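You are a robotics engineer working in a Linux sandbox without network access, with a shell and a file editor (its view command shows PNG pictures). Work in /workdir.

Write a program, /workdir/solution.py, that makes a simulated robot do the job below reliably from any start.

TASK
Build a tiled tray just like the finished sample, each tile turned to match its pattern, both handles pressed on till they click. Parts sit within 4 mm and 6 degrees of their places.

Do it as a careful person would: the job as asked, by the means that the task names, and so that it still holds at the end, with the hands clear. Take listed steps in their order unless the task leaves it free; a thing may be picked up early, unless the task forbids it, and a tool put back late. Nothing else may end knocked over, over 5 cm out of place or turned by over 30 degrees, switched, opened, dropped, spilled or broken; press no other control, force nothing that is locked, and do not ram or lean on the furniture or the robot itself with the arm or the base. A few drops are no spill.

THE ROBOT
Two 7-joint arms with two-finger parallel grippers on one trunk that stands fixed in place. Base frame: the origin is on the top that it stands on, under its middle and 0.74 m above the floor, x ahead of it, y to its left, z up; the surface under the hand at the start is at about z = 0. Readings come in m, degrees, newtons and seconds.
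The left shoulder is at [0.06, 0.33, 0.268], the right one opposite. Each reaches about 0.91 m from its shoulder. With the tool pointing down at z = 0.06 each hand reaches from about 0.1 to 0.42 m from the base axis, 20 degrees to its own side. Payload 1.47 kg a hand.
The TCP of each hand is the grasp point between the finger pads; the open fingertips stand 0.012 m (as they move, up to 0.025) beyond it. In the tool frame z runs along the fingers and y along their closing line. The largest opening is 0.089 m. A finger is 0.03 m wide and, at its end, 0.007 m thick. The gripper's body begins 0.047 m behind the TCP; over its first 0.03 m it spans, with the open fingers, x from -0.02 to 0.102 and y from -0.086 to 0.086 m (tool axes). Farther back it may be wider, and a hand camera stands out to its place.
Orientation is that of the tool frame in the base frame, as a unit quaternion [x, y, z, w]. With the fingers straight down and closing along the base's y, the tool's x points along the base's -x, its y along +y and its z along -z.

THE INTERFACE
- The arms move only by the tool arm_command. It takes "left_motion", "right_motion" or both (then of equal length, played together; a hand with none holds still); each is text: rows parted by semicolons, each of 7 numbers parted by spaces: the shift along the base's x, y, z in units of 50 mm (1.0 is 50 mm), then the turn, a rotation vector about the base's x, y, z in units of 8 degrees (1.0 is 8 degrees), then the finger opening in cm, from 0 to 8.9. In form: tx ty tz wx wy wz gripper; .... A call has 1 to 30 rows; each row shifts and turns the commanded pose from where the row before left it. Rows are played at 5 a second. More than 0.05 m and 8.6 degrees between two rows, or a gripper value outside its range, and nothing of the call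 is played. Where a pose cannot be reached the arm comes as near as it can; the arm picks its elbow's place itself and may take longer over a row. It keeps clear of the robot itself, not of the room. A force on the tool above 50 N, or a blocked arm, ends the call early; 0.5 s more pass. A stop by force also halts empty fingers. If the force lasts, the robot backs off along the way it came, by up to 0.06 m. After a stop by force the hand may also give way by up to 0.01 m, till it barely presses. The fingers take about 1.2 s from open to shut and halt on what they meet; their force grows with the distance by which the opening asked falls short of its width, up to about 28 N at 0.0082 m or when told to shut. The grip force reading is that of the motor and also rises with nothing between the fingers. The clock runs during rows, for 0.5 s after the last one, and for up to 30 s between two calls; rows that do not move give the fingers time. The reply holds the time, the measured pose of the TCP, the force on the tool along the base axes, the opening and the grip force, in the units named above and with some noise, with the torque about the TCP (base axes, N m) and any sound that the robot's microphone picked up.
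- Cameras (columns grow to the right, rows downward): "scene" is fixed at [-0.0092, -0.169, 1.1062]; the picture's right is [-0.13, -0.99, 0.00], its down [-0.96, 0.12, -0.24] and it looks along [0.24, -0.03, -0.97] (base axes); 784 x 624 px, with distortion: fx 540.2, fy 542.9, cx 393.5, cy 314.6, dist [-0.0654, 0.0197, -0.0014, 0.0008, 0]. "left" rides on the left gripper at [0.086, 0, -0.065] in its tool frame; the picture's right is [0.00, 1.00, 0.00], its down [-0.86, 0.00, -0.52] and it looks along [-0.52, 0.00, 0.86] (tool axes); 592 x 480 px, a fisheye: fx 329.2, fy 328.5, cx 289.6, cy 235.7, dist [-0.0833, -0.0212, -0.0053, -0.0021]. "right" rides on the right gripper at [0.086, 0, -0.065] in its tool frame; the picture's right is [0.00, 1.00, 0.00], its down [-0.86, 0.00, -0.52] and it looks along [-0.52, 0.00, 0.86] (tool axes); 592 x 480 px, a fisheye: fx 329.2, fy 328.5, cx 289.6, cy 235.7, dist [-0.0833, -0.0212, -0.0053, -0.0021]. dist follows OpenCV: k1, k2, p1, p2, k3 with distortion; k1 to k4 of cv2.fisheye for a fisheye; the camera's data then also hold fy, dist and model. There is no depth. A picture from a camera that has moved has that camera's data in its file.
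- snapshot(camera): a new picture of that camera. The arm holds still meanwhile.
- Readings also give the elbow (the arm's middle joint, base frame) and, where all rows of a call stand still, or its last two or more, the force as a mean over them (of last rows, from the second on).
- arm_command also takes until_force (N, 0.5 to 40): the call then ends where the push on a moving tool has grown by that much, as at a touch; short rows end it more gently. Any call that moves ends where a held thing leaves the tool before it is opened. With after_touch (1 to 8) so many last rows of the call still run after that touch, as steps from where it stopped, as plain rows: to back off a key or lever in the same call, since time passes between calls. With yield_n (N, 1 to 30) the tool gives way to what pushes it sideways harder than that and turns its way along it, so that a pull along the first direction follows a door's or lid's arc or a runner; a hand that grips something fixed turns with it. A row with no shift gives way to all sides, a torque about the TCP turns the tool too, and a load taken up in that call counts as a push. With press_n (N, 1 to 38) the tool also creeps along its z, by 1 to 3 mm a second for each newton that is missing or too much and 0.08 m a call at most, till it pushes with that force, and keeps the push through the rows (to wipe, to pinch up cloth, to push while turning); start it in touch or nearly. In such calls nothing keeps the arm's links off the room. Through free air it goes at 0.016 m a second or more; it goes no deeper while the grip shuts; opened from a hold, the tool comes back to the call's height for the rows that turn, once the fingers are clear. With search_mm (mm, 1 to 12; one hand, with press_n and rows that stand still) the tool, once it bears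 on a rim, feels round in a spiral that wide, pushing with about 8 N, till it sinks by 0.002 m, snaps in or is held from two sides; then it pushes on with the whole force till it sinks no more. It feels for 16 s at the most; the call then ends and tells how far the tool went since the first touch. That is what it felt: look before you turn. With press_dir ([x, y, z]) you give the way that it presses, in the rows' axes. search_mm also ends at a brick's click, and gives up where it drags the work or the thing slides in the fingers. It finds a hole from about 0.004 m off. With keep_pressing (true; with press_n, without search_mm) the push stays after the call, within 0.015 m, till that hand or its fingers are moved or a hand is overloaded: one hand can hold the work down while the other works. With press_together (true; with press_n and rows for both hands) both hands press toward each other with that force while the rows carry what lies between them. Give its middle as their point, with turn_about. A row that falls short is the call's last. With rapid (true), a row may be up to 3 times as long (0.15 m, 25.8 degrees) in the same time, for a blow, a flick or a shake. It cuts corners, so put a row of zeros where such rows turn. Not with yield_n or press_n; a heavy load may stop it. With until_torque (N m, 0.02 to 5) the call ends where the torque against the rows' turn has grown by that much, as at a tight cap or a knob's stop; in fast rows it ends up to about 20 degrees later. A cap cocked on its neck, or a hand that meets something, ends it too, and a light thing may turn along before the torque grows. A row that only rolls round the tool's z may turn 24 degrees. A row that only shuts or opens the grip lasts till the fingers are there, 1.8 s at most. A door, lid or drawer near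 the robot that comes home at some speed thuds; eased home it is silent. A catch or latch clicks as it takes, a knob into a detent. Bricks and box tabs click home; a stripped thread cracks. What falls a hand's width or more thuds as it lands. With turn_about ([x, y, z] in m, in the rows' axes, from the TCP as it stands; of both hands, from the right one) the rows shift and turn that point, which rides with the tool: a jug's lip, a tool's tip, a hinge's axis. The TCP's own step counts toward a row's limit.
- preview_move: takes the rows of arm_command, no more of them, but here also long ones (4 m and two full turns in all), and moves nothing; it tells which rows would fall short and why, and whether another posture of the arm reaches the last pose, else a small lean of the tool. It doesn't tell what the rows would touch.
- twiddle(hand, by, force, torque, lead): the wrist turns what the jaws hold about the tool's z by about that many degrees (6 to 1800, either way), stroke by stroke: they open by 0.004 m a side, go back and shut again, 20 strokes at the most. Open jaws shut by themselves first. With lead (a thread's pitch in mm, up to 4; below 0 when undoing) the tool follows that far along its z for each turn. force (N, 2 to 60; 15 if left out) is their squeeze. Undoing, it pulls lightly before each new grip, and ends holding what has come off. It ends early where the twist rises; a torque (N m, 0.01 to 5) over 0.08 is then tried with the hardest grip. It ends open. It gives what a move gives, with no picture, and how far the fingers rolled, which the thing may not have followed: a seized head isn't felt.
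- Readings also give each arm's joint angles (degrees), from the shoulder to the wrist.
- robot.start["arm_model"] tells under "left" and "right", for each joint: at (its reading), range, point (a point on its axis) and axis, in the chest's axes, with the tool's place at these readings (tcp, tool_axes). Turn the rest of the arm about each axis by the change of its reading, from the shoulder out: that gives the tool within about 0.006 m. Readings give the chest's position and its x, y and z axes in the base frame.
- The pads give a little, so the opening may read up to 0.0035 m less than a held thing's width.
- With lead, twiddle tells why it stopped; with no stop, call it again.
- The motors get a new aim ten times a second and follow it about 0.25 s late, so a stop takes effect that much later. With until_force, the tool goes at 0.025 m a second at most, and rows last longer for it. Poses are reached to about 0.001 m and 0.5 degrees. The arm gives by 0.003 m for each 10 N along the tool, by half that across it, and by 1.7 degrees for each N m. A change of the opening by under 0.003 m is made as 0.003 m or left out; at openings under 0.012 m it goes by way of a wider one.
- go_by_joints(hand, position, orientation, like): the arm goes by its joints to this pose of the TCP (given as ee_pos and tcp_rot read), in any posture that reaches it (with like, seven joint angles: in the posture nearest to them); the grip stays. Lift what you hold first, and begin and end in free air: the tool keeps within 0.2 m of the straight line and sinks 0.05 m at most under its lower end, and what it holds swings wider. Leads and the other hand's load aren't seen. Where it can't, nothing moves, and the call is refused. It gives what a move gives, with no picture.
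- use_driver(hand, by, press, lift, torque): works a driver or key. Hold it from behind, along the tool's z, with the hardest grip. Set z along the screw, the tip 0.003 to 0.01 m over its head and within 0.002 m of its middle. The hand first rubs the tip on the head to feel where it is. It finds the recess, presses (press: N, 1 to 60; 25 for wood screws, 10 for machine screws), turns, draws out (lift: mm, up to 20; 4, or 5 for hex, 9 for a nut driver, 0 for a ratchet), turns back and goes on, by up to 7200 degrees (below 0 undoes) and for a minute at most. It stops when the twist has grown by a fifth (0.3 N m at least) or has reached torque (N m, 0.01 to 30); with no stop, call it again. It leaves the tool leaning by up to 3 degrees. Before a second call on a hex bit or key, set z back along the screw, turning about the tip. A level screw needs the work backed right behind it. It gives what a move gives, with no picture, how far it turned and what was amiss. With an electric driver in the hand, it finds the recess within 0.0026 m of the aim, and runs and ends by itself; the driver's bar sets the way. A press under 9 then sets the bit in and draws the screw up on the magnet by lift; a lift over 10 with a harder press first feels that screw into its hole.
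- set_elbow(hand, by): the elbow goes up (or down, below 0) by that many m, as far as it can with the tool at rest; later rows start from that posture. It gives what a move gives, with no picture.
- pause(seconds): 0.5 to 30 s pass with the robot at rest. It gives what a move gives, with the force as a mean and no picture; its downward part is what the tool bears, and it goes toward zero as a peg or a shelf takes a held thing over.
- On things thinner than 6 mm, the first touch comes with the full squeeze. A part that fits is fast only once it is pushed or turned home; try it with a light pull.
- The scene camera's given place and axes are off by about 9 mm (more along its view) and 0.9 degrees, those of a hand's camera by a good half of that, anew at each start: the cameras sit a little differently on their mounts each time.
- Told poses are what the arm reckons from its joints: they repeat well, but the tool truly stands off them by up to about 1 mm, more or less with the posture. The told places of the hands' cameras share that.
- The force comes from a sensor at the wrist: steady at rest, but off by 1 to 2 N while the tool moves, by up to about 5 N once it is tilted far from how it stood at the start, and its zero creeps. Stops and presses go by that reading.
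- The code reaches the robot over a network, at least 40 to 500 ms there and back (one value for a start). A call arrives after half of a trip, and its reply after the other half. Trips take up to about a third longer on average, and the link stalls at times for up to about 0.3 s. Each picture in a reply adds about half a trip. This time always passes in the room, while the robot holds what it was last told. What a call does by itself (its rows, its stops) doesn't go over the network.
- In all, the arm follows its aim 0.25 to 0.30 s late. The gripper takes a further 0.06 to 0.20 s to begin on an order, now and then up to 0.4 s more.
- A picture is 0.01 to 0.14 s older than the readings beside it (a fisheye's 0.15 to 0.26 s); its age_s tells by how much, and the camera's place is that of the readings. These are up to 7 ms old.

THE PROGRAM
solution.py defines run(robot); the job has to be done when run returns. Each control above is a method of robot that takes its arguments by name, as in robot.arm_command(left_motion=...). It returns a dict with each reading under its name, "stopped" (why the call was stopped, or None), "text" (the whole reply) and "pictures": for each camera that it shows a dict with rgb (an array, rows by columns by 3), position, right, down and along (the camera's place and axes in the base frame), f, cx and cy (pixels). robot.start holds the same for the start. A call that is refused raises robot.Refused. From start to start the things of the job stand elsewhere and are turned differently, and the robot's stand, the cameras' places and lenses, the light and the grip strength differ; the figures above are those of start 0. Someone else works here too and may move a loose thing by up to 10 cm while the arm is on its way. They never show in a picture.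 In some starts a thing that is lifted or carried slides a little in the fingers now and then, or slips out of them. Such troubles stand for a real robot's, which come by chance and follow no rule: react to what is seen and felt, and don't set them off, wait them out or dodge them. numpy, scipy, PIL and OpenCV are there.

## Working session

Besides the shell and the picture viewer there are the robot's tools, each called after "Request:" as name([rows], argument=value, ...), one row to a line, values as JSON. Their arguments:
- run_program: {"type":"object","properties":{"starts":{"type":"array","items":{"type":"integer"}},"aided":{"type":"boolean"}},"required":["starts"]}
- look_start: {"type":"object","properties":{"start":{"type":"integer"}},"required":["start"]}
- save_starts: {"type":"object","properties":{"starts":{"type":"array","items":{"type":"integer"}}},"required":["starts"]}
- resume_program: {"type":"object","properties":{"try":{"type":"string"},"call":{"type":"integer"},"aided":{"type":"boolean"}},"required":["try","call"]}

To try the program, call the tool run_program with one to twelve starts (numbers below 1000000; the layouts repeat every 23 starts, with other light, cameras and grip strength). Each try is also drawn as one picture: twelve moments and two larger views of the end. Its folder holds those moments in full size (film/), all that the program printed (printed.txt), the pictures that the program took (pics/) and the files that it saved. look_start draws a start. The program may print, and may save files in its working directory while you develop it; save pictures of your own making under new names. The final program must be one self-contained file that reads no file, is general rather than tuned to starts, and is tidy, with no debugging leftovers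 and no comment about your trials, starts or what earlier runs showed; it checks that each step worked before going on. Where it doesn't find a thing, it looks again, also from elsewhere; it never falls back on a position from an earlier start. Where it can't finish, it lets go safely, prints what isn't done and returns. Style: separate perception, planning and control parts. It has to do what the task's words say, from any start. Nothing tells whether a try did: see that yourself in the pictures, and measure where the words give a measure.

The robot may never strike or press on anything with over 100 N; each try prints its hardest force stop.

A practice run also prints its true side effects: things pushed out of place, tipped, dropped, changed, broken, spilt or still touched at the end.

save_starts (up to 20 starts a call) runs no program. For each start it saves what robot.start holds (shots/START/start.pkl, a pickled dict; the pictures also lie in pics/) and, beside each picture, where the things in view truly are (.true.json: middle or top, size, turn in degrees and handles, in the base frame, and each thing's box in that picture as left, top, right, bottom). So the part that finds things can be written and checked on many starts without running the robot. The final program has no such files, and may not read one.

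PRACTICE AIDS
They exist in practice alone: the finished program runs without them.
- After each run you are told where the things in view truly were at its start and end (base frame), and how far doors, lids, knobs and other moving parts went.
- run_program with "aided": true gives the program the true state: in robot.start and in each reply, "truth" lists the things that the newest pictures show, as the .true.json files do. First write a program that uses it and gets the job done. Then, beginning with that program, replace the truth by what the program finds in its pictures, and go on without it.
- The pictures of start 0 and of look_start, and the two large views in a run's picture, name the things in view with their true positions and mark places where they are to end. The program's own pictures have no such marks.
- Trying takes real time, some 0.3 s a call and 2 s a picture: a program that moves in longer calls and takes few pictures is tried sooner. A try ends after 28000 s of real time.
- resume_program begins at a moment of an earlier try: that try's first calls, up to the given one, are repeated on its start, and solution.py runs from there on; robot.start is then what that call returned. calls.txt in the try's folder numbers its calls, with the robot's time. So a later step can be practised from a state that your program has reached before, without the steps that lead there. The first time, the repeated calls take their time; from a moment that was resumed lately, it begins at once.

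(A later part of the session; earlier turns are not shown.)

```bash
    rolls = np.array([0, 20, -20, 40, -40, 60, -60, 79, -79, 100, -100]) * DEG if kind is HANDLE else rolls_of(kind)
    for roll, yaw, aside in itertools.product(rolls, (0, np.pi), (0, -0.016, -0.032, 0.016, 0.032, 0.06)):
        cost = 40 * abs(aside)
        if kind is HANDLE:
            families.append([Grip(roll, yaw, best + min(aside, 0.032), -depth * MM, 10 * MM, cost + abs(roll) + (9 - depth) / 5)
                             for depth in (9, 6, 4, 3, 2)])
        else:
            width, height = (kind.width, kind.height) if abs(np.sin(roll)) < 0.5 else (kind.height, kind.width)
            families.append([Grip(roll, yaw, best + aside, height / 2 - depth * MM, width, cost + (14 - depth) / 20)
                             for depth in (14, 8.5)])
    return families


def suits_mounting(kind, grip):
    return kind in TILES or (abs(grip.roll) < 25 * DEG and kind.length / 2 + grip.along < 0.1)


def tool_tilt(tool):
    return np.pi - tilt_of(tool)


def finger_room(tool, openings, boxes):
    """How far the fingers' ends stay from some boxes and from the bench."""
    spheres = moved_spheres(tool, np.vstack([finger_spheres(opening) for opening in openings]))
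    return (np.minimum(box_gaps(spheres[:, :3], *boxes).min(-1), spheres[:, 2]) - spheres[:, 3]).min()


def pick_options(part, grip_costs, others):
    """Ways to come down on a part with room for the fingers; grip_costs gives None for grips of no use."""
    boxes, options = boxes_of([other for other in others if other is not part]), []
    for family in grips_of(part.kind):
        tilt = tool_tilt(part.pose @ family[0].pose)
        if tilt > 28 * DEG:
            continue
        for grip, (slack, squeeze) in itertools.product(family, ((0.012, 0), (0.007, 0.8))):
            tool = part.pose @ grip.pose
            if finger_room(tool, (grip.width, grip.width + slack), boxes) > 0 and grip_costs(grip) is not None:
                cramped = finger_room(raised(tool, 2 * MM), (grip.width + slack + 0.006,), boxes) < 0
                options.append(Reach([raised(tool, LIFT), tool], grip.cost + grip_costs(grip) + squeeze + cramped + 4 * tilt,
                                     part=part, grip=grip, opening=grip.width + slack))
                break
    return options


def mount_options(tray, slot, held, width, others):
    """Ways to lower a held part, given with its pose in the tool frame, into a slot with room for the fingers."""
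    options = []
    for half_turn in symmetries(slot.kind):
        place = slot.start @ half_turn
        tool = tray.bottom.pose @ place @ inverse(held.pose)
        across = slot.kind in TILES and abs(tool[:3, 1] @ tray.bottom.pose[:3, 0]) < 0.9
        if not across and finger_room(tool, (width, width + 0.006), boxes_of(others)) > -0.3 * MM:
            options.append(Reach([raised(tool, LIFT), tool], place=place))
    return options


def set_down_options(held, width, base, area, others):
    """Ways to leave a held part on a free bit of the bench, rolled toward upright as far as the hand allows."""
    up = held.pose[:3, 2]
    roll = np.arctan2(up[1], -up[2]) if held.kind not in TILES else 0.0
    limit = (75 if held.kind is HANDLE else 62) * DEG
    lean = turn(X, (roll - np.clip(roll, -limit, limit)) * np.sign(held.pose[0, 0]))
    model = Part(held.kind, lean).resting()
    tool = model.pose @ inverse(held.pose)
    hand = moved_spheres(tool, np.vstack([hand_spheres(width + 0.008), finger_spheres(width), finger_spheres(width + 0.008)]))
    tool = raised(tool, max(0.8 * MM - (hand[:, 2] - hand[:, 3]).min(), 0))
    spine = np.linspace(-1, 1, 9)[:, None] * X * held.kind.length / 2
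    boxes, options = boxes_of(others), []
    for radius, heading, yaw in itertools.product((0.3, 0.37, 0.44, 0.52), np.arange(-110, 111, 10) * DEG, np.arange(8) * np.pi / 4):
        spot = flat_pose(*(base + radius * rotations(Z, heading) @ X), heading + yaw)
        points = apply(spot, spine)
        room = min(box_gaps(points, *boxes).min(), (points[:, :2] - area[0]).min(), (area[1] - points[:, :2]).min())
        if room > held.kind.width / 2 + 0.035:
            down = spot @ tool
            back = down @ shift(z=-0.03)
            options.append(Reach([raised(down, LIFT), down, back, raised(back, LIFT - 0.02)],
                                 3 * abs(radius - 0.38) + 20 * max(0.09 - room, 0), spot=spot))
    return options


E
cat > src/f_hand.py <<'E'
# ======================================================================================
# Control: one hand
# ======================================================================================

WIDE_OPEN = 0.089


class Trouble(Exception):
    """A step did not work out."""


class Hand:
    """An arm with its gripper and camera."""

    def __init__(self, robot, side, readings):
        self.robot, self.side, self.readings = robot, side, readings
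        self.arm = Arm(side, robot.start["arm_model"][side])
        self.camera = Camera()
        self.opening = WIDE_OPEN
        self.held = None        # a Part, with its pose in the tool frame
        self.held_width = 0.0
        self.sounds = ""

    def reading(self, name):
        return np.array(self.readings[f"{self.side}_{name}"], float)

    @property
    def tool(self):
        return pose(self.reading("ee_pos"), Rotation.from_quat(self.reading("tcp_rot")).as_rotvec())

    @property
    def posture(self):
        return self.reading("joint angles") * DEG

    @property
    def width(self):
        return float(self.reading("gripper_width"))

    def holding(self):
        return self.held is not None and -5 * MM < self.width - self.held_width < 2 * MM

    def spheres(self):
        held = [part_spheres(self.held)] if self.held else []
        return np.vstack([hand_spheres(self.width), finger_spheres(self.width)] + held)

    def _note(self, reply):
        self.readings.update(reply)
        self.sounds += reply["text"]
        if self.held and not self.holding():
            lost, self.held = self.held, None
            raise Trouble(f"a {lost.kind.name} is not in the {self.side} hand")
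        return reply["stopped"]

    def view_of(self, picture):
        return View(picture, self.camera, self.reading("ee_pos"), self.width)

    def look(self):
        return self.view_of(self.robot.snapshot(camera=self.side)["pictures"][self.side])

    def go(self, posture):
        """Goes straight in the joints to a posture. Tells whether the robot took the order."""
        goal = self.arm.tool_poses(posture)
        try:
            reply = self.robot.go_by_joints(hand=self.side, position=goal[:3, 3].tolist(), like=(posture / DEG).tolist(),
                                            orientation=Rotation.from_matrix(goal[:3, :3]).as_quat().tolist())
        except self.robot.Refused:
            return False
        if self._note(reply) or gap_between(self.tool, goal)[0] > 0.01:
            raise Trouble(f"the {self.side} arm was stopped on its way: {reply['stopped']}")
        return True

    def move(self, *goals, step=0.02, **options):
        """Takes the tool straight from pose to pose; a number among the goals sets the opening there.

        Gives the reason if the move was stopped.
        """
        rows, last = [], self.tool
        for goal in goals:
            if np.ndim(goal) == 0:
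                self.opening = goal
                rows.append(np.r_[np.zeros(6), goal * 100])
                continue
            slide, spin = goal[:3, 3] - last[:3, 3], rotvec_of(goal @ inverse(last))
            count = int(max(norm(slide) / step, norm(spin) / (7 * DEG))) + 1
            rows += [np.r_[slide / 0.05 / count, spin / (8 * DEG) / count, self.opening * 100]] * count
            last = goal
        for first in range(0, len(rows), 30):
            motion = ";".join(" ".join(f"{value:.5f}" for value in row) for row in rows[first:first + 30])
            stopped = self._note(self.robot.arm_command(**{f"{self.side}_motion": motion}, **options))
            if stopped:
                return stopped
        return None

    def settle(self, goal):
        """Moves through free air, and again if the readings show the tool still off."""
        for _ in range(3):
            stopped = self.move(goal)
            off, turned = gap_between(self.tool, goal)
            if off < 0.3 * MM and turned < 0.15 * DEG:
                return
        if stopped or off > 1.5 * MM:
            raise Trouble(f"the {self.side} hand does not get to where it should")

    def lower(self, goal, step, force):
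        """Moves till the goal or till a touch. Gives the distance that is left."""
        self.move(goal, step=step, until_force=force)
        return gap_between(self.tool, goal)[0]

    def grasp(self, part, width):
        """Shuts on a part that lies between the fingers, which centres it and turns it square to them."""
        placement = inverse(self.tool) @ part.pose
        axis = abs(placement[1, :3]).argmax() if part.kind is not HANDLE else None
        skew = np.cross(placement[:3, axis] * np.sign(placement[1, axis]), Y) if axis is not None else \
            -Z * wrap(yaw_of(placement), np.pi)
        placement[1, 3] = 0
        self.held, self.held_width = Part(part.kind, pose(placement[:3, 3], skew) @ shift(*-placement[:3, 3]) @ placement), width
        self.move(max(width - 0.01, 0))

    def release(self, slack):
        """Opens a little. Gives the part as it was last held."""
        part, self.held = Part(self.held.kind, self.tool @ self.held.pose), None
        self.move(self.held_width + slack)
        return part


def part_spheres(part):
    """Small spheres along a part's edges, for checking the way on which it is carried."""
    points = [apply(part.pose @ solid.frame, np.array(list(itertools.product(
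        *(np.linspace(-half, half, int(half / 0.025) + 2) if half > 0.0075 else [0] for half in solid.half)))))
        for solid in part.kind.solids]
    return np.c_[np.vstack(points), np.full(sum(map(len, points)), 0.005)]


E
cat > src/g_cell.py <<'E'
# ======================================================================================
# Control: both hands at the bench, and keeping track of what lies on it
# ======================================================================================

PART_COUNTS = {LONG_RAIL: 2, SHORT_RAIL: 2, HANDLE: 2, CORNER: 4, BORDER: 6, FLOWER: 2}
SURVEY_POINTS = [(.33, 0), (.2, -.27), (.42, -.27), (.45, -.5), (.42, -.7), (.17, -.68), (.2, -.48)]


class Cell:
    """The two hands, and what is known of the bench and the parts on it."""

    def __init__(self, robot):
        readings = dict(robot.start)
        self.left, self.right = self.hands = [Hand(robot, side, readings) for side in ("left", "right")]
        self.first_views = {hand: hand.view_of(robot.start["pictures"][hand.side]) for hand in self.hands}
        self.active, self.refused = None, []
        self.fixtures, self.rack, self.area = [], None, None
        self.tray, self.loose = None, []

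    def other(self, hand):
        return self.left if hand is self.right else self.right

    def parts(self):
        """The low things on the bench."""
        return ([self.rack] if self.rack else []) + (self.tray.parts() if self.tray else []) + self.loose

    def scenery(self, view=None, hand=None):
        """All that may hide a thing, with what a hand carries."""
        carried = [Part(hand.held.kind, view.tool @ hand.held.pose)] if hand and hand.held else []
        return self.fixtures + [Part(PEDESTALS, np.eye(4))] + self.parts() + carried

    # ---- getting about

    def obstacles(self, hand):
        other = self.other(hand)
        return Obstacles(hand.arm, self.fixtures, self.parts(), other.arm.spheres(other.posture, other.spheres())[:2])

    def plan(self, hand, options, opening=None):
        """The best of some ways, for the hand as it is or, where the fingers' room is already checked, for an opening."""
        spheres = hand.spheres() if opening is None else hand_spheres(opening)
        return best_reach(self.obstacles(hand), options, spheres, hand.posture)

    def travel_to(self, hand, posture):
        for _ in range(8):
            route = plan_route(self.obstacles(hand), hand.posture, posture, hand.spheres(), self.refused)
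            if route is None:
                break
            while route and hand.go(route[0]):
                route.pop(0)
            if not route:
                return
            self.refused.append((hand.posture, route[0]))
        raise Trouble(f"no clear way for the {hand.side} arm")

    def park(self, hand):
        """Takes a hand up and out of the other one's way."""
        outward = 1 if hand is self.left else -1
        options = [Reach([tool_pose(hand.arm.base + (0.3 * np.cos(heading), 0.3 * np.sin(heading), 0.3), heading + yaw)],
                         -2 * outward * heading)
                   for heading in outward * np.arange(0, 71, 10) * DEG for yaw in np.array([90, 180, 270]) * DEG]
        reach = self.plan(hand, options)
        if reach is None:
            raise Trouble(f"no place to park the {hand.side} hand")
        self.travel_to(hand, reach.posture)

    def use(self, hand):
        """Gives the bench to a hand."""
        if hand is not self.active:
            self.park(self.other(hand))
            self.active = hand
        if not hand.camera.calibrated:
            self.calibrate(hand)

    # ---- looking

    def look_at(self, hand, target, distance, unlike=()):
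        """Takes a picture of a point from about that far, if it can from another side than some earlier views."""
        reach = self.plan(hand, viewing_options(target, distance, [yaw_of(view.tool) + np.pi for view in unlike]))
        if reach is None:
            raise Trouble(f"the {hand.side} hand cannot look at {np.round(target, 2)}")
        self.travel_to(hand, reach.posture)
        return hand.look()

    def find_rack(self):
        """Finds the twelve tiles, and by them the rack and the bench's fixtures."""
        for hand, view in self.first_views.items():
            hand.camera.white = bench_colour([view])
        view = self.first_views[self.left]
        tiles = find_tiles(view, np.array([RACK_X, view.eye[1], TILE_ON_RACK]), 0.3)
        for attempt in range(8):
            middle = np.array([RACK_X, 0.3 - 0.1 * attempt, TILE_ON_RACK])
            if tiles:
                middle[1] = rack_middle(tiles)
                self.fixtures, self.rack = [Part(FIXTURES, shift(y=middle[1]))], Part(RACK, shift(y=middle[1]))
                self.area, self.loose = BENCH_TOP + (0, middle[1]), tiles
            if len(tiles) >= (12 if attempt < 3 else 10):
                return
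            view = self.look_at(self.left, middle, 0.32, [view] if attempt else [])
            tiles = apart(find_tiles(view, middle, 0.3) + tiles, 0.04)
        raise Trouble(f"found {len(tiles)} of the twelve tiles")

    def calibrate(self, hand):
        """Looks at the tiles from all sides to find how the hand's camera sits."""
        tiles = [part for part in self.parts() if part.kind in TILES]
        centre = np.append(np.median([tile.pose[:2, 3] for tile in tiles], axis=0), TILE_ON_RACK)
        toward = (hand.arm.base - centre)[:2]
        centre[:2] += unit(toward) * np.clip(norm(toward) - 0.45, -0.04, 0.12)
        views = []
        for distance in (0.15, 0.15, 0.15, 0.15, 0.2, 0.26, 0.15, 0.2, 0.15):
            views.append(self.look_at(hand, centre, distance, views[-3:]))
            if len(views) >= 6:
                hand.camera.white = bench_colour(views + [self.first_views[hand]])
                calibrate(hand.camera, views, centre)
                if hand.camera.calibrated:
                    return
        raise Trouble(f"could not calibrate the {hand.side} camera")

    def survey(self):
        """Looks the bench over and finds the tray and all parts anew. Looks from other sides while any is missing."""
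        self.use(self.right)
        self.right.move(WIDE_OPEN)
        views = []
        for distance in (0.34, 0.28, 0.24):
            earlier, views = views, []
            for number, (x, y) in enumerate(SURVEY_POINTS):
                try:
                    views.append(self.look_at(self.right, apply(self.rack.pose, (x, y, 0)), distance, earlier[number:number + 1]))
                except Trouble:
                    continue
            missing = self.take_stock(views, earlier)
            if not missing:
                return
        raise Trouble("could not find: " + ", ".join(missing))

    def take_stock(self, views, earlier):
        """Sorts what some pictures show into the tray's slots and the loose parts. Names what is missing."""
        self.loose = []
        if not self.find_tray(views):
            return [BOARD.name]
        tray = self.tray
        for slot in tray.tiles:
            slot.part = None
        for slot in tray.long_rails + tray.short_rails + tray.handles:
            slot.part = slot.part or self.part_in(slot, views)
        for kind in (*RAILS, HANDLE):
            wanted = PART_COUNTS[kind] - sum(part.kind is kind for part in self.parts())
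            if wanted:
                self.loose += find_shapes(views, kind, wanted, self.area, self.scenery())
        for tile in all_tiles(views + earlier, self.scenery()):
            slot = next((slot for slot in tray.tiles if slot.kind is tile.kind and not slot.part
                         and slot.holds(tray.local(tile), 4.5 * MM, 7 * DEG)), None)
            if slot:
                slot.part = tile
            else:
                self.loose.append(tile)
        return [kind.name for kind, count in PART_COUNTS.items() if sum(part.kind is kind for part in self.parts()) < count]

    def find_tray(self, views):
        """Finds the tray as it is built so far, wherever it stands."""
        if self.tray is None:
            bottoms = find_shapes(views, BOARD, 1, self.area, self.scenery())
            self.tray = Tray(bottoms[0]) if bottoms else None
            return bool(bottoms)
        if self.follow_tray(views):
            return True
        woodwork, others = self.tray.woodwork(), [part for part in self.scenery() if part not in self.tray.parts()]
        anchor, fits = woodwork[:2][-1], []
        for guess in footprint_guesses(views, Part(anchor.kind, shift(z=anchor.pose[2, 3])), self.area, others, 6):
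            for half_turn in symmetries(anchor.kind):
                jump = guess.pose @ half_turn @ inverse(anchor.pose)
                change, match = fit_outlines(views, [Part(part.kind, jump @ part.pose) for part in woodwork], flat_doubt(4, 2.5), others)
                fits.append((match - 0.05 * abs(yaw_of(jump)), change @ jump))
        match, change = max(fits, key=lambda fit: fit[0], default=(0, None))
        if match > 0.6:
            self.tray.move(change)
        return match > 0.6

    def follow_tray(self, views, hand=None):
        """Fits the tray where it is believed to be. Tells whether it is there."""
        change, match = fit_outlines(views, self.tray.woodwork(), flat_doubt(2, 1), self.scenery(views[0], hand))
        if match > 0.7:
            self.tray.move(change)
        return match > 0.7

    def part_in(self, slot, views):
        """The part that the pictures show at a slot's start, or None."""
        expected = Part(slot.kind, self.tray.bottom.pose @ slot.start)
        doubt = Doubt((1.5, 1.5, 1.5), (1, 1, 2) if slot.kind in TILES else (0.7, 0.7, 0.7))
        part, match = fit_part(views, expected, doubt, [other for other in self.scenery() if other is not slot.part])
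        near = slot.holds(self.tray.local(part), (9 if slot.kind is HANDLE else 3.5) * MM, 6 * DEG)
        return part if near and match > good_match(slot.kind) else None

    def measure_held(self, hand, view):
        """Finds how a part sits in the fingers now; it may have slid. Tells whether it was seen."""
        roll = 4 if hand.held.kind is HANDLE else 0.3
        frame = view.tool @ shift(z=fingertip(hand.held_width) - 0.005)
        for doubt in (Doubt((2, 0.5, 1), (roll, 1, 0.3), frame), Doubt((6, 0.5, 4), (2 * roll, 6, 0.5), frame)):
            part, match = fit_part([view], Part(hand.held.kind, view.tool @ hand.held.pose), doubt, [])
            if match > good_match(part.kind):
                hand.held.pose = inverse(view.tool) @ part.pose
                return True
        return False


E
cat >> src/c_shape.py <<'E'
def all_tiles(views, others):
    """Every tile that some picture shows, wherever it lies."""
    fits = []
    for view in views:
        for guess in tile_guesses(view, np.append(view.eye[:2], TILE_ON_RACK), 0.3, TILES):
            if all(norm(guess.pose[:2, 3] - tile.pose[:2, 3]) > 0.02 for tile, match in fits if match > 0.9):
                rough, match = fit_tile(view, guess, Doubt((5, 5, 4), (3, 3, 10)), others)
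                fits += [fit_loose([view], rough, others)] if match > GOOD_TILE_MATCH else []
    return apart([tile for tile, match in sorted(fits, key=lambda fit: -fit[1]) if match > GOOD_TILE_MATCH], 0.03)


def rack_middle(tiles):
    """The y of the middle one of the rack's three slats, from the tiles on them."""
    ys = np.array([tile.pose[1, 3] for tile in tiles])
    slats = np.round((ys - np.median(ys)) / 0.085)
    return np.median(ys - 0.085 * slats)


E
cat > src/h_build.py <<'E'
# ======================================================================================
# Control: the steps of the job
# ======================================================================================

FINGER_THICKNESS = 7 * MM
ROW_END = 100.3 * MM    # where the outer edge of a row is pushed to
PROBES = np.array([(0, 0), (0, 0), (0, 1), (0, -1), (1, 0), (-1, 0), (1, 1), (-1, -1), (1, -1), (-1, 1)]) * 0.8 * MM


class Builder:
    def __init__(self, cell):
        self.cell = cell
        self.chance = np.random.default_rng(0)
        self.setbacks = 0
        self.clicked = []

    def hands_for(self, kind):
        """The hands to try, the one nearer to the rack first for tiles."""
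        cell = self.cell
        return [cell.left, cell.right] if kind in TILES and cell.rack.pose[1, 3] > 0.15 else [cell.right, cell.left]

    def plan(self, hand, options, opening):
        """The best of some ways; after setbacks, chance has a say so that the same one is not tried again and again."""
        for option in options:
            option.cost += self.chance.uniform(0, 0.5 * min(self.setbacks, 5))
        return self.cell.plan(hand, options, opening)

    # ---- taking and leaving

    def plan_pick(self, hand, parts, grip_costs):
        options = [option for part in parts for option in pick_options(part, grip_costs, self.cell.parts())]
        return self.plan(hand, options, max(option.opening for option in options)) if options else None

    def pick(self, hand, reach):
        cell, part = self.cell, reach.part
        hand.move(reach.opening)
        cell.travel_to(hand, reach.posture)
        views = [hand.look()]
        seen, match = fit_loose(views, part, cell.scenery())
        if match < good_match(part.kind):
            seen, match = fit_loose([cell.look_at(hand, part.pose[:3, 3], 0.2, views)], part, cell.scenery())
            if match < good_match(part.kind):
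                raise Trouble(f"a {part.kind.name} is no longer where it was")
            cell.travel_to(hand, reach.posture)
        part.pose = seen.pose
        goal = part.pose @ reach.grip.pose
        hand.settle(raised(goal, 0.022))
        if hand.lower(goal, 4 * MM, 4) > 2 * MM:
            raise Trouble(f"the fingers met something beside a {part.kind.name}")
        cell.loose.remove(part)
        hand.grasp(part, reach.grip.width)
        hand.move(raised(hand.tool, LIFT))

    def set_down(self, hand):
        """Leaves the held part on a free bit of the bench, upright if it can."""
        cell = self.cell
        cell.measure_held(hand, hand.look())
        options = set_down_options(hand.held, hand.held_width, hand.arm.base, cell.area, cell.scenery())
        for option in options:
            option.cost += 3 * norm(option.spot[:2, 3] - hand.tool[:2, 3])
        reach = self.plan(hand, sorted(options, key=lambda option: option.cost)[:250], hand.held_width + 0.008)
        if reach is None:
            raise Trouble(f"no free place for a {hand.held.kind.name}")
        _, down, back, away = reach.poses
        cell.travel_to(hand, reach.posture)
        hand.settle(raised(down, 0.015))
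        hand.lower(down, 2 * MM, 3)
        part = hand.release(0.008)
        hand.move(back, step=0.01)
        hand.move(away)
        cell.loose.append(part)
        views = [cell.look_at(hand, part.pose[:3, 3], 0.22)]
        views.append(cell.look_at(hand, part.pose[:3, 3], 0.22, views))
        seen, match = fit_loose(views, Part(part.kind, flat_pose(*part.pose[:3, 3], yaw_of(part.pose))).resting(), 
                                [other for other in cell.scenery() if other is not part])
        if match < good_match(part.kind) + 0.1:
            raise Trouble(f"a {part.kind.name} did not stay as it was set down")
        part.pose = seen.pose

    def shift_aside(self, parts):
        """Moves one of some parts to where it is easy to take."""
        for hand in self.hands_for(parts[0].kind):
            self.cell.use(hand)
            reach = self.plan_pick(hand, parts, lambda grip: 0.0)
            if reach:
                self.pick(hand, reach)
                return self.set_down(hand)
        raise Trouble(f"no hand can take a {parts[0].kind.name}")

    # ---- filling a slot

    def fill(self, slot):
        """Fetches a part and mounts it; or, if none can be mounted as it lies, shifts one to a better place."""
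        cell = self.cell
        parts = [part for part in cell.loose if part.kind is slot.kind]
        hand = self.hands_for(slot.kind)[0]
        cell.use(hand)

        costs = {}

        def mounting_cost(grip):
            key = grip.pose.round(4).tobytes()
            if key not in costs:
                held = Part(slot.kind, inverse(grip.pose))
                options = mount_options(cell.tray, slot, held, grip.width, cell.parts()) if suits_mounting(slot.kind, grip) else []
                reach = best_reach(cell.obstacles(hand), options, hand_spheres(grip.width + 0.006)) if options else None
                costs[key] = reach and reach.cost
            return costs[key]

        reach = self.plan_pick(hand, parts, mounting_cost)
        if reach is None:
            return self.shift_aside(parts)
        self.pick(hand, reach)
        self.mount(hand, slot)

    def mount(self, hand, slot):
        cell = self.cell
        reach = self.plan(hand, mount_options(cell.tray, slot, hand.held, hand.held_width, cell.parts()), hand.held_width + 0.006)
        if reach is None:
            raise Trouble(f"the {slot.kind.name} cannot be brought to its place")
        cell.travel_to(hand, reach.posture)
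        for probe in PROBES:
            if (self.lay_tile if slot.kind in TILES else self.slip_on_pins)(hand, shift(*probe) @ reach.place):
                break
            hand.move(raised(hand.tool, reach.poses[0][2, 3] - hand.tool[2, 3]))
        else:
            raise Trouble(f"the {slot.kind.name} does not go into its place")
        hand.release(0.006)
        hand.move(raised(hand.tool, 0.012), raised(hand.tool, LIFT), step=0.015)
        views = [hand.look()]
        slot.part = cell.part_in(slot, views)
        if slot.part is None:
            views = [cell.look_at(hand, apply(cell.tray.bottom.pose, slot.start[:3, 3]), 0.22, views)]
            slot.part = cell.part_in(slot, views) if cell.follow_tray(views) else None
        if slot.part is None:
            raise Trouble(f"the {slot.kind.name} does not sit in its place")

    def line_up(self, hand, place, height, tolerance):
        """Brings the held part above a place in the tray, both seen in one picture. Gives the tool's pose for the place."""
        cell = self.cell
        for _ in range(4):
            view = hand.look()
            if not cell.measure_held(hand, view):
                raise Trouble(f"cannot see how the {hand.held.kind.name} sits in the hand")
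            if not cell.follow_tray([view], hand):
                raise Trouble("the tray is no longer where it was")
            goal = cell.tray.bottom.pose @ place @ inverse(hand.held.pose)
            off = (apply(view.tool @ hand.held.pose, hand.held.kind.corners)
                   - apply(cell.tray.bottom.pose @ place, hand.held.kind.corners))
            above = shift(*(raised(goal, height)[:3, 3] - view.tool[:3, 3] + hand.tool[:3, 3] * 0)) @ np.eye(4)
            if norm(off[:, :2]).max() < tolerance and abs(off[:, 2] - height).max() < 3 * MM:
                return goal
            hand.settle(raised(goal, height))
            if tolerance > MM:
                return goal
        return goal

    def lay_tile(self, hand, place):
        """Lowers a tile, a little way from the rail, and slides it up to the rail. Tells whether it got there."""
        inward = shift(y=-3 * MM * np.sign(np.round(place[1, 3], 2)))
        goal = self.line_up(hand, inward @ place, 0.025, 2 * MM)
        if hand.lower(raised(goal, 0.3 * MM), 3 * MM, 3) > 2.5 * MM:
            return False
        if inward[1, 3]:
            bottom = self.cell.tray.bottom.pose
            hand.move(bottom @ inverse(inward) @ inverse(bottom) @ raised(goal, 0.3 * MM), step=2 * MM)
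        return True

    def slip_on_pins(self, hand, place):
        """Lowers a rail or a handle over two pins. Tells whether both went in."""
        kind = hand.held.kind
        entry = PIN_TOP - {LONG_RAIL: 0, SHORT_RAIL: 10 * MM, HANDLE: 20 * MM}[kind]
        goal = self.line_up(hand, place, entry + 4 * MM, 0.35 * MM)
        if hand.lower(raised(goal, entry - 3.5 * MM), MM, 2.5) > 2 * MM:
            return False
        hand.lower(goal, 3 * MM, 4)
        view = hand.look()
        self.cell.measure_held(hand, view)
        heights = (apply(view.tool @ hand.held.pose, kind.corners) - apply(self.cell.tray.bottom.pose @ place, kind.corners))[:, 2]
        return heights.max() < (entry - 2 * MM if kind is HANDLE else 4 * MM)

    # ---- closing the rows

    def measure_tiles(self, hand):
        """Looks down on the tray and fits each tile in it."""
        cell, views, unseen = self.cell, [], self.cell.tray.tiles
        hand.move(WIDE_OPEN)
        while unseen and len(views) < 4:
            views.append(cell.look_at(hand, cell.tray.bottom.pose[:3, 3], 0.21, views))
            if not cell.follow_tray(views[-1:]):
                raise Trouble("the tray is no longer where it was")
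            fits = {slot: fit_part(views[-1:], slot.part, flat_doubt(4, 3), cell.scenery()) for slot in unseen}
            for slot, (tile, match) in fits.items():
                if match > GOOD_TILE_MATCH:
                    slot.part.pose = tile.pose
            unseen = [slot for slot, (_, match) in fits.items() if match <= GOOD_TILE_MATCH]
        if unseen:
            raise Trouble("a tile in the tray is not where it was")

    def open_row_ends(self):
        """The outer tiles that still reach into the room of a short rail."""
        tray = self.cell.tray
        return [(row, side) for side in (0, -1) for row in tray.rows
                if abs(apply(tray.local(row[side].part), row[side].kind.corners)[:, 0]).max() > ROW_END + 0.9 * MM]

    def push_row(self, hand, row, side):
        """Pushes the end of a row inward with the back of the shut fingers."""
        cell, tray = self.cell, self.cell.tray
        tile, outward = row[side].part, np.sign(row[side].place[0, 3])
        edge = abs(apply(tray.local(tile), tile.kind.corners)[:, 0]).max()

        def poses(yaw):
            start, end = (tray.bottom.pose @ tool_pose((outward * (x + FINGER_THICKNESS), row[side].place[1, 3], 2 * MM + fingertip(0)), yaw)
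                          for x in (edge + 5 * MM, ROW_END))
            return [raised(start, LIFT), start, end, raised(blend(end, start, 0.3), LIFT)]

        hand.move(0)
        reach = self.plan(hand, [Reach(poses(yaw), yaw=yaw) for yaw in (np.pi / 2, -np.pi / 2)], 0)
        if reach is None:
            raise Trouble("the end of a row cannot be reached")
        cell.travel_to(hand, reach.posture)
        if not cell.follow_tray([hand.look()]):
            raise Trouble("the tray is no longer where it was")
        _, start, end, _ = poses(reach.yaw)
        hand.settle(raised(start, 0.012))
        if hand.lower(start, 4 * MM, 4) > 2 * MM:
            raise Trouble("the fingers met something at the end of a row")
        hand.lower(end, 3 * MM, 5)
        pushed = abs(apply(inverse(tray.bottom.pose), hand.tool[:3, 3])[0]) - FINGER_THICKNESS
        clear = blend(hand.tool, start, 0.3)
        hand.move(clear, raised(clear, LIFT))
        front = pushed - 0.025
        for slot in row[::1 if side == 0 else -1]:
            ahead = min(front - outward * tray.local(slot.part)[0, 3], 0)
            slot.part.pose = tray.bottom.pose @ shift(outward * ahead) @ tray.local(slot.part)
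            front = outward * tray.local(slot.part)[0, 3] - 0.05

    def close_rows(self):
        hand = self.hands_for(BOARD)[0]
        self.cell.use(hand)
        for _ in range(4):
            self.measure_tiles(hand)
            ends = self.open_row_ends()
            if not ends:
                return
            for row, side in ends:
                self.push_row(hand, row, side)
        raise Trouble("the rows of tiles do not close up")

    # ---- pressing a handle on

    def press_handle(self, slot):
        cell, hand = self.cell, self.cell.right
        cell.use(hand)
        hand.move(0)
        for along in (0.042, -0.042):
            def poses(yaw):
                home = cell.tray.bottom.pose @ slot.place @ tool_pose((along, 0, 5 * MM + fingertip(0)), yaw)
                return [raised(home, 0.04), home]

            reach = self.plan(hand, [Reach(poses(yaw), yaw=yaw) for yaw in (np.pi / 2, -np.pi / 2)], 0)
            if reach is None:
                raise Trouble("a handle cannot be reached for pressing")
            cell.travel_to(hand, reach.posture)
            if not cell.follow_tray([hand.look()]):
                raise Trouble("the tray is no longer where it was")
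            above, home = poses(reach.yaw)
            hand.settle(raised(home, 0.012))
            hand.sounds = ""
            for force in (5, 10, 10, 10):
                hand.lower(raised(home, -0.013), MM, force)
                print("press", force, (hand.tool[2, 3] - home[2, 3]) / MM, hand.reading("contact_force"))
            hand.move(raised(hand.tool, above[2, 3] - hand.tool[2, 3]))
        self.clicked.append(slot)

    # ---- the whole job

    def advance(self):
        """Does the next thing that the tray needs. Tells whether there was one."""
        tray = self.cell.tray
        empty = [slot for slot in tray.slots if slot.part is None]
        unpressed = [slot for slot in tray.handles if slot.part and slot not in self.clicked]
        if empty and empty[0] in tray.long_rails + tray.tiles:
            self.fill(empty[0])
        elif not any(slot.part for slot in tray.short_rails) and self.open_row_ends():
            self.close_rows()
        elif unpressed:
            self.press_handle(unpressed[0])
        elif empty:
            self.fill(empty[0])
        return bool(empty or unpressed)

    def recover(self):
        """Frees the hands and finds out how things stand."""
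        for hand in self.cell.hands:
            if hand.tool[2, 3] < 0.09:
                if not hand.held:
                    hand.move(min(hand.width + 0.004, WIDE_OPEN))
                hand.move(raised(hand.tool, 0.1 - hand.tool[2, 3]))
            if hand.held:
                self.set_down(hand)
        self.cell.survey()

    def build(self):
        self.cell.find_rack()
        self.cell.survey()
        troubled = False
        while self.setbacks < MAX_SETBACKS:
            try:
                if troubled:
                    self.recover()
                    troubled = False
                if not self.advance():
                    return
            except Trouble as trouble:
                print("Trying again:", trouble)
                self.setbacks, troubled = self.setbacks + 1, True


MAX_SETBACKS = 2


def run(robot):
    cell = Cell(robot)
    Builder(cell).build()
    for hand in cell.hands:
        cell.park(hand)
E
cat > dev.py <<'E'

# ---- development wrapper ----
import pickle, time, traceback, sys, builtins
np.set_printoptions(precision=2, suppress=True, linewidth=170)
_LOG = []
def note(*a): _LOG.append(' '.join(str(x) for x in a))
def print(*a):
    note('>>>', *a); builtins.print('#%d' % (len(_REC.log) - 1), *a)
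def _show(p): return '%s %s y%.2f t%.1f' % (p.kind.name, p.pose[:3, 3] * 1000, yaw_of(p.pose) / DEG, tilt_of(p.pose) / DEG)
class Recorder:
    def __init__(s, robot):
        s.robot, s.start, s.Refused, s.log, s.pics = robot, robot.start, robot.Refused, [], 0
        s.keep('start', {}, robot.start)
    def keep(s, name, kw, r):
        if not isinstance(r, str):
            r = dict(r); r['pictures'] = {c: {k: v for k, v in p.items() if k != 'rgb'} for c, p in (r.get('pictures') or {}).items()}
        s.log.append((name, kw, r))
    def __getattr__(s, name):
        def call(**kw):
            try: r = getattr(s.robot, name)(**kw)
            except s.Refused as e:
                s.keep(name, kw, str(e)); note('   #%d %s REFUSED %s' % (len(s.log) - 1, name, e), np.round(kw.get('like', 0))); raise
            s.keep(name, kw, r)
            h = kw.get('hand') or ('left' if 'left_motion' in kw else 'right')
            if name != 'snapshot':
                q = np.array(r[h + '_joint angles'])
                more = (' offlike %.0f' % abs(q - kw['like']).max()) if 'like' in kw else ' ' + str({k: v for k, v in kw.items() if 'motion' not in k} or '')
                extra = {k: v for k, v in r.items() if not k.startswith(('left', 'right', 'chest', 'stopped', 'hardest', 'stops so')) and k not in ('t', 'text', 'pictures', 'truth')}
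                note('   #%d t%.0f %s %s p%s q%s F%s w%.1f/%.0f%s %s %s' % (len(s.log) - 1, r['t'], name[:3], h[0], (np.array(r[h + '_ee_pos']) * 1000).round(1), q.round().astype(int), r[h + '_contact_force'], r[h + '_gripper_width'] * 1000, r[h + '_gripper_force'], more, (r['stopped'] or '')[:150], extra or ''))
            else: s.pics += 1; note('   #%d snap %d' % (len(s.log) - 1, s.pics))
            return r
        return call
def _trace(owner, name, after=None, before=None):
    f = owner[name] if isinstance(owner, dict) else getattr(owner, name)
    def g(*a, **k):
        caller = sys._getframe(1).f_code.co_name
        if before: note(name.upper(), before(*a, **k))
        r = f(*a, **k)
        if after:
            t = after(caller, r, *a, **k)
            if t: note('      ', name, '<' + caller, t)
        return r
    owner.__setitem__(name, g) if isinstance(owner, dict) else setattr(owner, name, g)
_G = globals()
_trace(_G, 'fit_part', lambda c, r, v, p, *a: c in ('part_in', 'measure_held') and 'm%.2f moved %s %s' % (r[1], (inverse(v[0].tool) @ r[0].pose - inverse(v[0].tool) @ p.pose)[:3, 3] * 1000, v[0].tool[:3, :3].T @ rotvec_of(r[0].pose @ inverse(p.pose)) / DEG))
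_trace(_G, 'fit_loose', lambda c, r, v, p, *a: c in ('pick', 'set_down') and 'm%.2f %s moved %s' % (r[1], _show(r[0]), (r[0].pose - p.pose)[:3, 3] * 1000))
_trace(_G, 'fit_outlines', lambda c, r, v, p, *a: c in ('follow_tray',) and 'm%.2f moved %s %.2f' % (r[1], (r[0] @ p[0].pose - p[0].pose)[:3, 3] * 1000, yaw_of(r[0]) / DEG))
_trace(_G, 'calibrate', lambda c, r, cam, *a: '%s %s %s' % (cam.calibrated, (inverse(NOMINAL_MOUNT) @ cam.mount)[:3, 3] * 1000, rotvec_of(inverse(NOMINAL_MOUNT) @ cam.mount) * 1000))
_trace(Cell, 'take_stock', lambda c, r, s, *a: 'missing %s\n' % r + '\n'.join('          ' + ('loose ' if p in s.loose else '') + _show(p) for p in s.parts()))
_trace(Hand, 'settle', lambda c, r, s, g: '%s %s' % ((s.tool - g)[:3, 3] * 1000, rotvec_of(s.tool @ inverse(g)) / DEG))
_trace(Hand, 'lower', lambda c, r, s, g, *a: '%s %s' % ((s.tool - g)[:3, 3] * 1000, rotvec_of(s.tool @ inverse(g)) / DEG))
_trace(Builder, 'fill', before=lambda s, slot: '%s %s cpu %.0f' % (slot.kind.name, slot.place[:2, 3] * 1000, time.process_time()))
_trace(Builder, 'pick', before=lambda s, h, r: '%s cost %.1f roll %.0f along %.0f open %.0f' % (_show(r.part), r.cost, r.grip.roll / DEG, r.grip.along * 1000, r.opening * 1000))
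for _n in ('mount', 'set_down', 'push_row', 'press_handle', 'recover'): _trace(Builder, _n, before=lambda *a: '')
_trace(Builder, 'measure_tiles', lambda c, r, s, h: '\n' + '\n'.join('        ' + ' '.join('%s%5.1f' % ((s.cell.tray.local(t.part) - t.place)[:2, 3] * 1000, yaw_of(inverse(t.place) @ s.cell.tray.local(t.part)) / DEG) for t in row) for row in s.cell.tray.rows))
_run = run
def run(robot):
    global _REC
    _REC = rec = Recorder(robot); t0 = time.process_time()
    try: _run(rec)
    except Exception: print(traceback.format_exc())
    print('cpu %.0f' % (time.process_time() - t0), 'pics', rec.pics)
    if type(robot).__name__ not in ('Replay', 'Mock'):
        pickle.dump(rec.log, open('log.pkl', 'wb')); open('trace.txt', 'w').write('\n'.join(_LOG) + '\n')
E
cat > t18.py <<'E'
exec(open('/workdir/ld.py').read())
class R: pass
for s in map(int,sys.argv[1:]):
    r=R(); r.start=pickle.load(open(f'shots/{s}/start.pkl','rb')); c=Cell(r)
    cams=pickle.load(open('/workdir/cams.pkl','rb')); cam=Camera(); cam.mount,cam.white,ry=cams[s]; vs=run5_views(s,cam)[5:12]
    c.fixtures,c.rack,c.area=[Part(FIXTURES,shift(y=ry))],Part(RACK,shift(y=ry)),BENCH_TOP+(0,ry)
    t=time.time(); m=c.take_stock(vs,[]); print(s,m,'%.1f'%(time.time()-t),[('%.0f'%(p.pose[2,3]*1000),'%.0f'%(tilt_of(p.pose)/DEG)) for p in c.loose[4:]])
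E
python t18.py 0 7 14 19 20 21 6 8 10 16 22 13
```

```text
0 ['border tile'] 20.8 [('9', '87'), ('40', '0'), ('18', '0'), ('18', '0'), ('17', '0'), ('17', '0'), ('18', '0'), ('17', '0'), ('17', '0'), ('18', '0'), ('17', '0'), ('17', '0'), ('17', '0')]
7 ['border tile'] 18.4 [('9', '87'), ('9', '87'), ('16', '0'), ('17', '0'), ('17', '0'), ('17', '0'), ('17', '0'), ('17', '0'), ('16', '0'), ('17', '0'), ('17', '0'), ('17', '0'), ('17', '0')]
14 ['corner tile'] 18.4 [('9', '87'), ('9', '87'), ('18', '0'), ('17', '0'), ('17', '0'), ('18', '0'), ('20', '1'), ('17', '0'), ('17', '0'), ('18', '0'), ('18', '0'), ('17', '0'), ('17', '0')]
19 [] 19.5 [('9', '87'), ('9', '87'), ('17', '0'), ('17', '0'), ('18', '0'), ('17', '0'), ('17', '0'), ('17', '0'), ('18', '0'), ('17', '0'), ('18', '0'), ('17', '0'), ('17', '0'), ('17', '0')]
20 [] 18.3 [('40', '0'), ('40', '0'), ('18', '0'), ('18', '0'), ('18', '0'), ('18', '0'), ('17', '0'), ('17', '0'), ('18', '0'), ('18', '0'), ('17', '0'), ('17', '0'), ('17', '0'), ('17', '0')]
21 ['corner tile'] 18.0 [('40', '0'), ('9', '87'), ('18', '0'), ('17', '0'), ('20', '0'), ('16', '0'), ('17', '0'), ('21', '1'), ('17', '0'), ('17', '0'), ('17', '0'), ('13', '2'), ('17', '0')]
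6 ['border tile'] 18.5 [('40', '0'), ('9', '87'), ('17', '0'), ('16', '0'), ('16', '0'), ('17', '0'), ('16', '0'), ('17', '0'), ('16', '0'), ('16', '0'), ('16', '0'), ('16', '0'), ('17', '0')]
8 ['border tile'] 18.0 [('9', '87'), ('9', '87'), ('17', '0'), ('18', '0'), ('21', '0'), ('17', '0'), ('17', '0'), ('18', '0'), ('17', '0'), ('17', '0'), ('17', '0'), ('17', '0'), ('17', '0')]
10 ['border tile'] 18.6 [('40', '0'), ('9', '87'), ('17', '0'), ('17', '0'), ('17', '0'), ('16', '0'), ('17', '0'), ('16', '0'), ('17', '0'), ('17', '0'), ('17', '0'), ('17', '0'), ('16', '0')]
16 ['border tile'] 17.1 [('9', '87'), ('9', '87'), ('18', '0'), ('18', '0'), ('17', '0'), ('17', '0'), ('18', '0'), ('17', '0'), ('17', '0'), ('17', '0'), ('17', '0'), ('17', '0'), ('17', '0')]
22 ['border tile'] 19.2 [('40', '0'), ('9', '87'), ('17', '0'), ('17', '0'), ('17', '0'), ('17', '0'), ('17', '0'), ('17', '0'), ('18', '0'), ('17', '0'), ('17', '0'), ('17', '0'), ('17', '0')]
13 ['corner tile'] 18.3 [('9', '87'), ('9', '87'), ('17', '0'), ('17', '0'), ('17', '0'), ('17', '0'), ('17', '0'), ('17', '0'), ('17', '0'), ('17', '0'), ('17', '0'), ('17', '0'), ('17', '0')]
```

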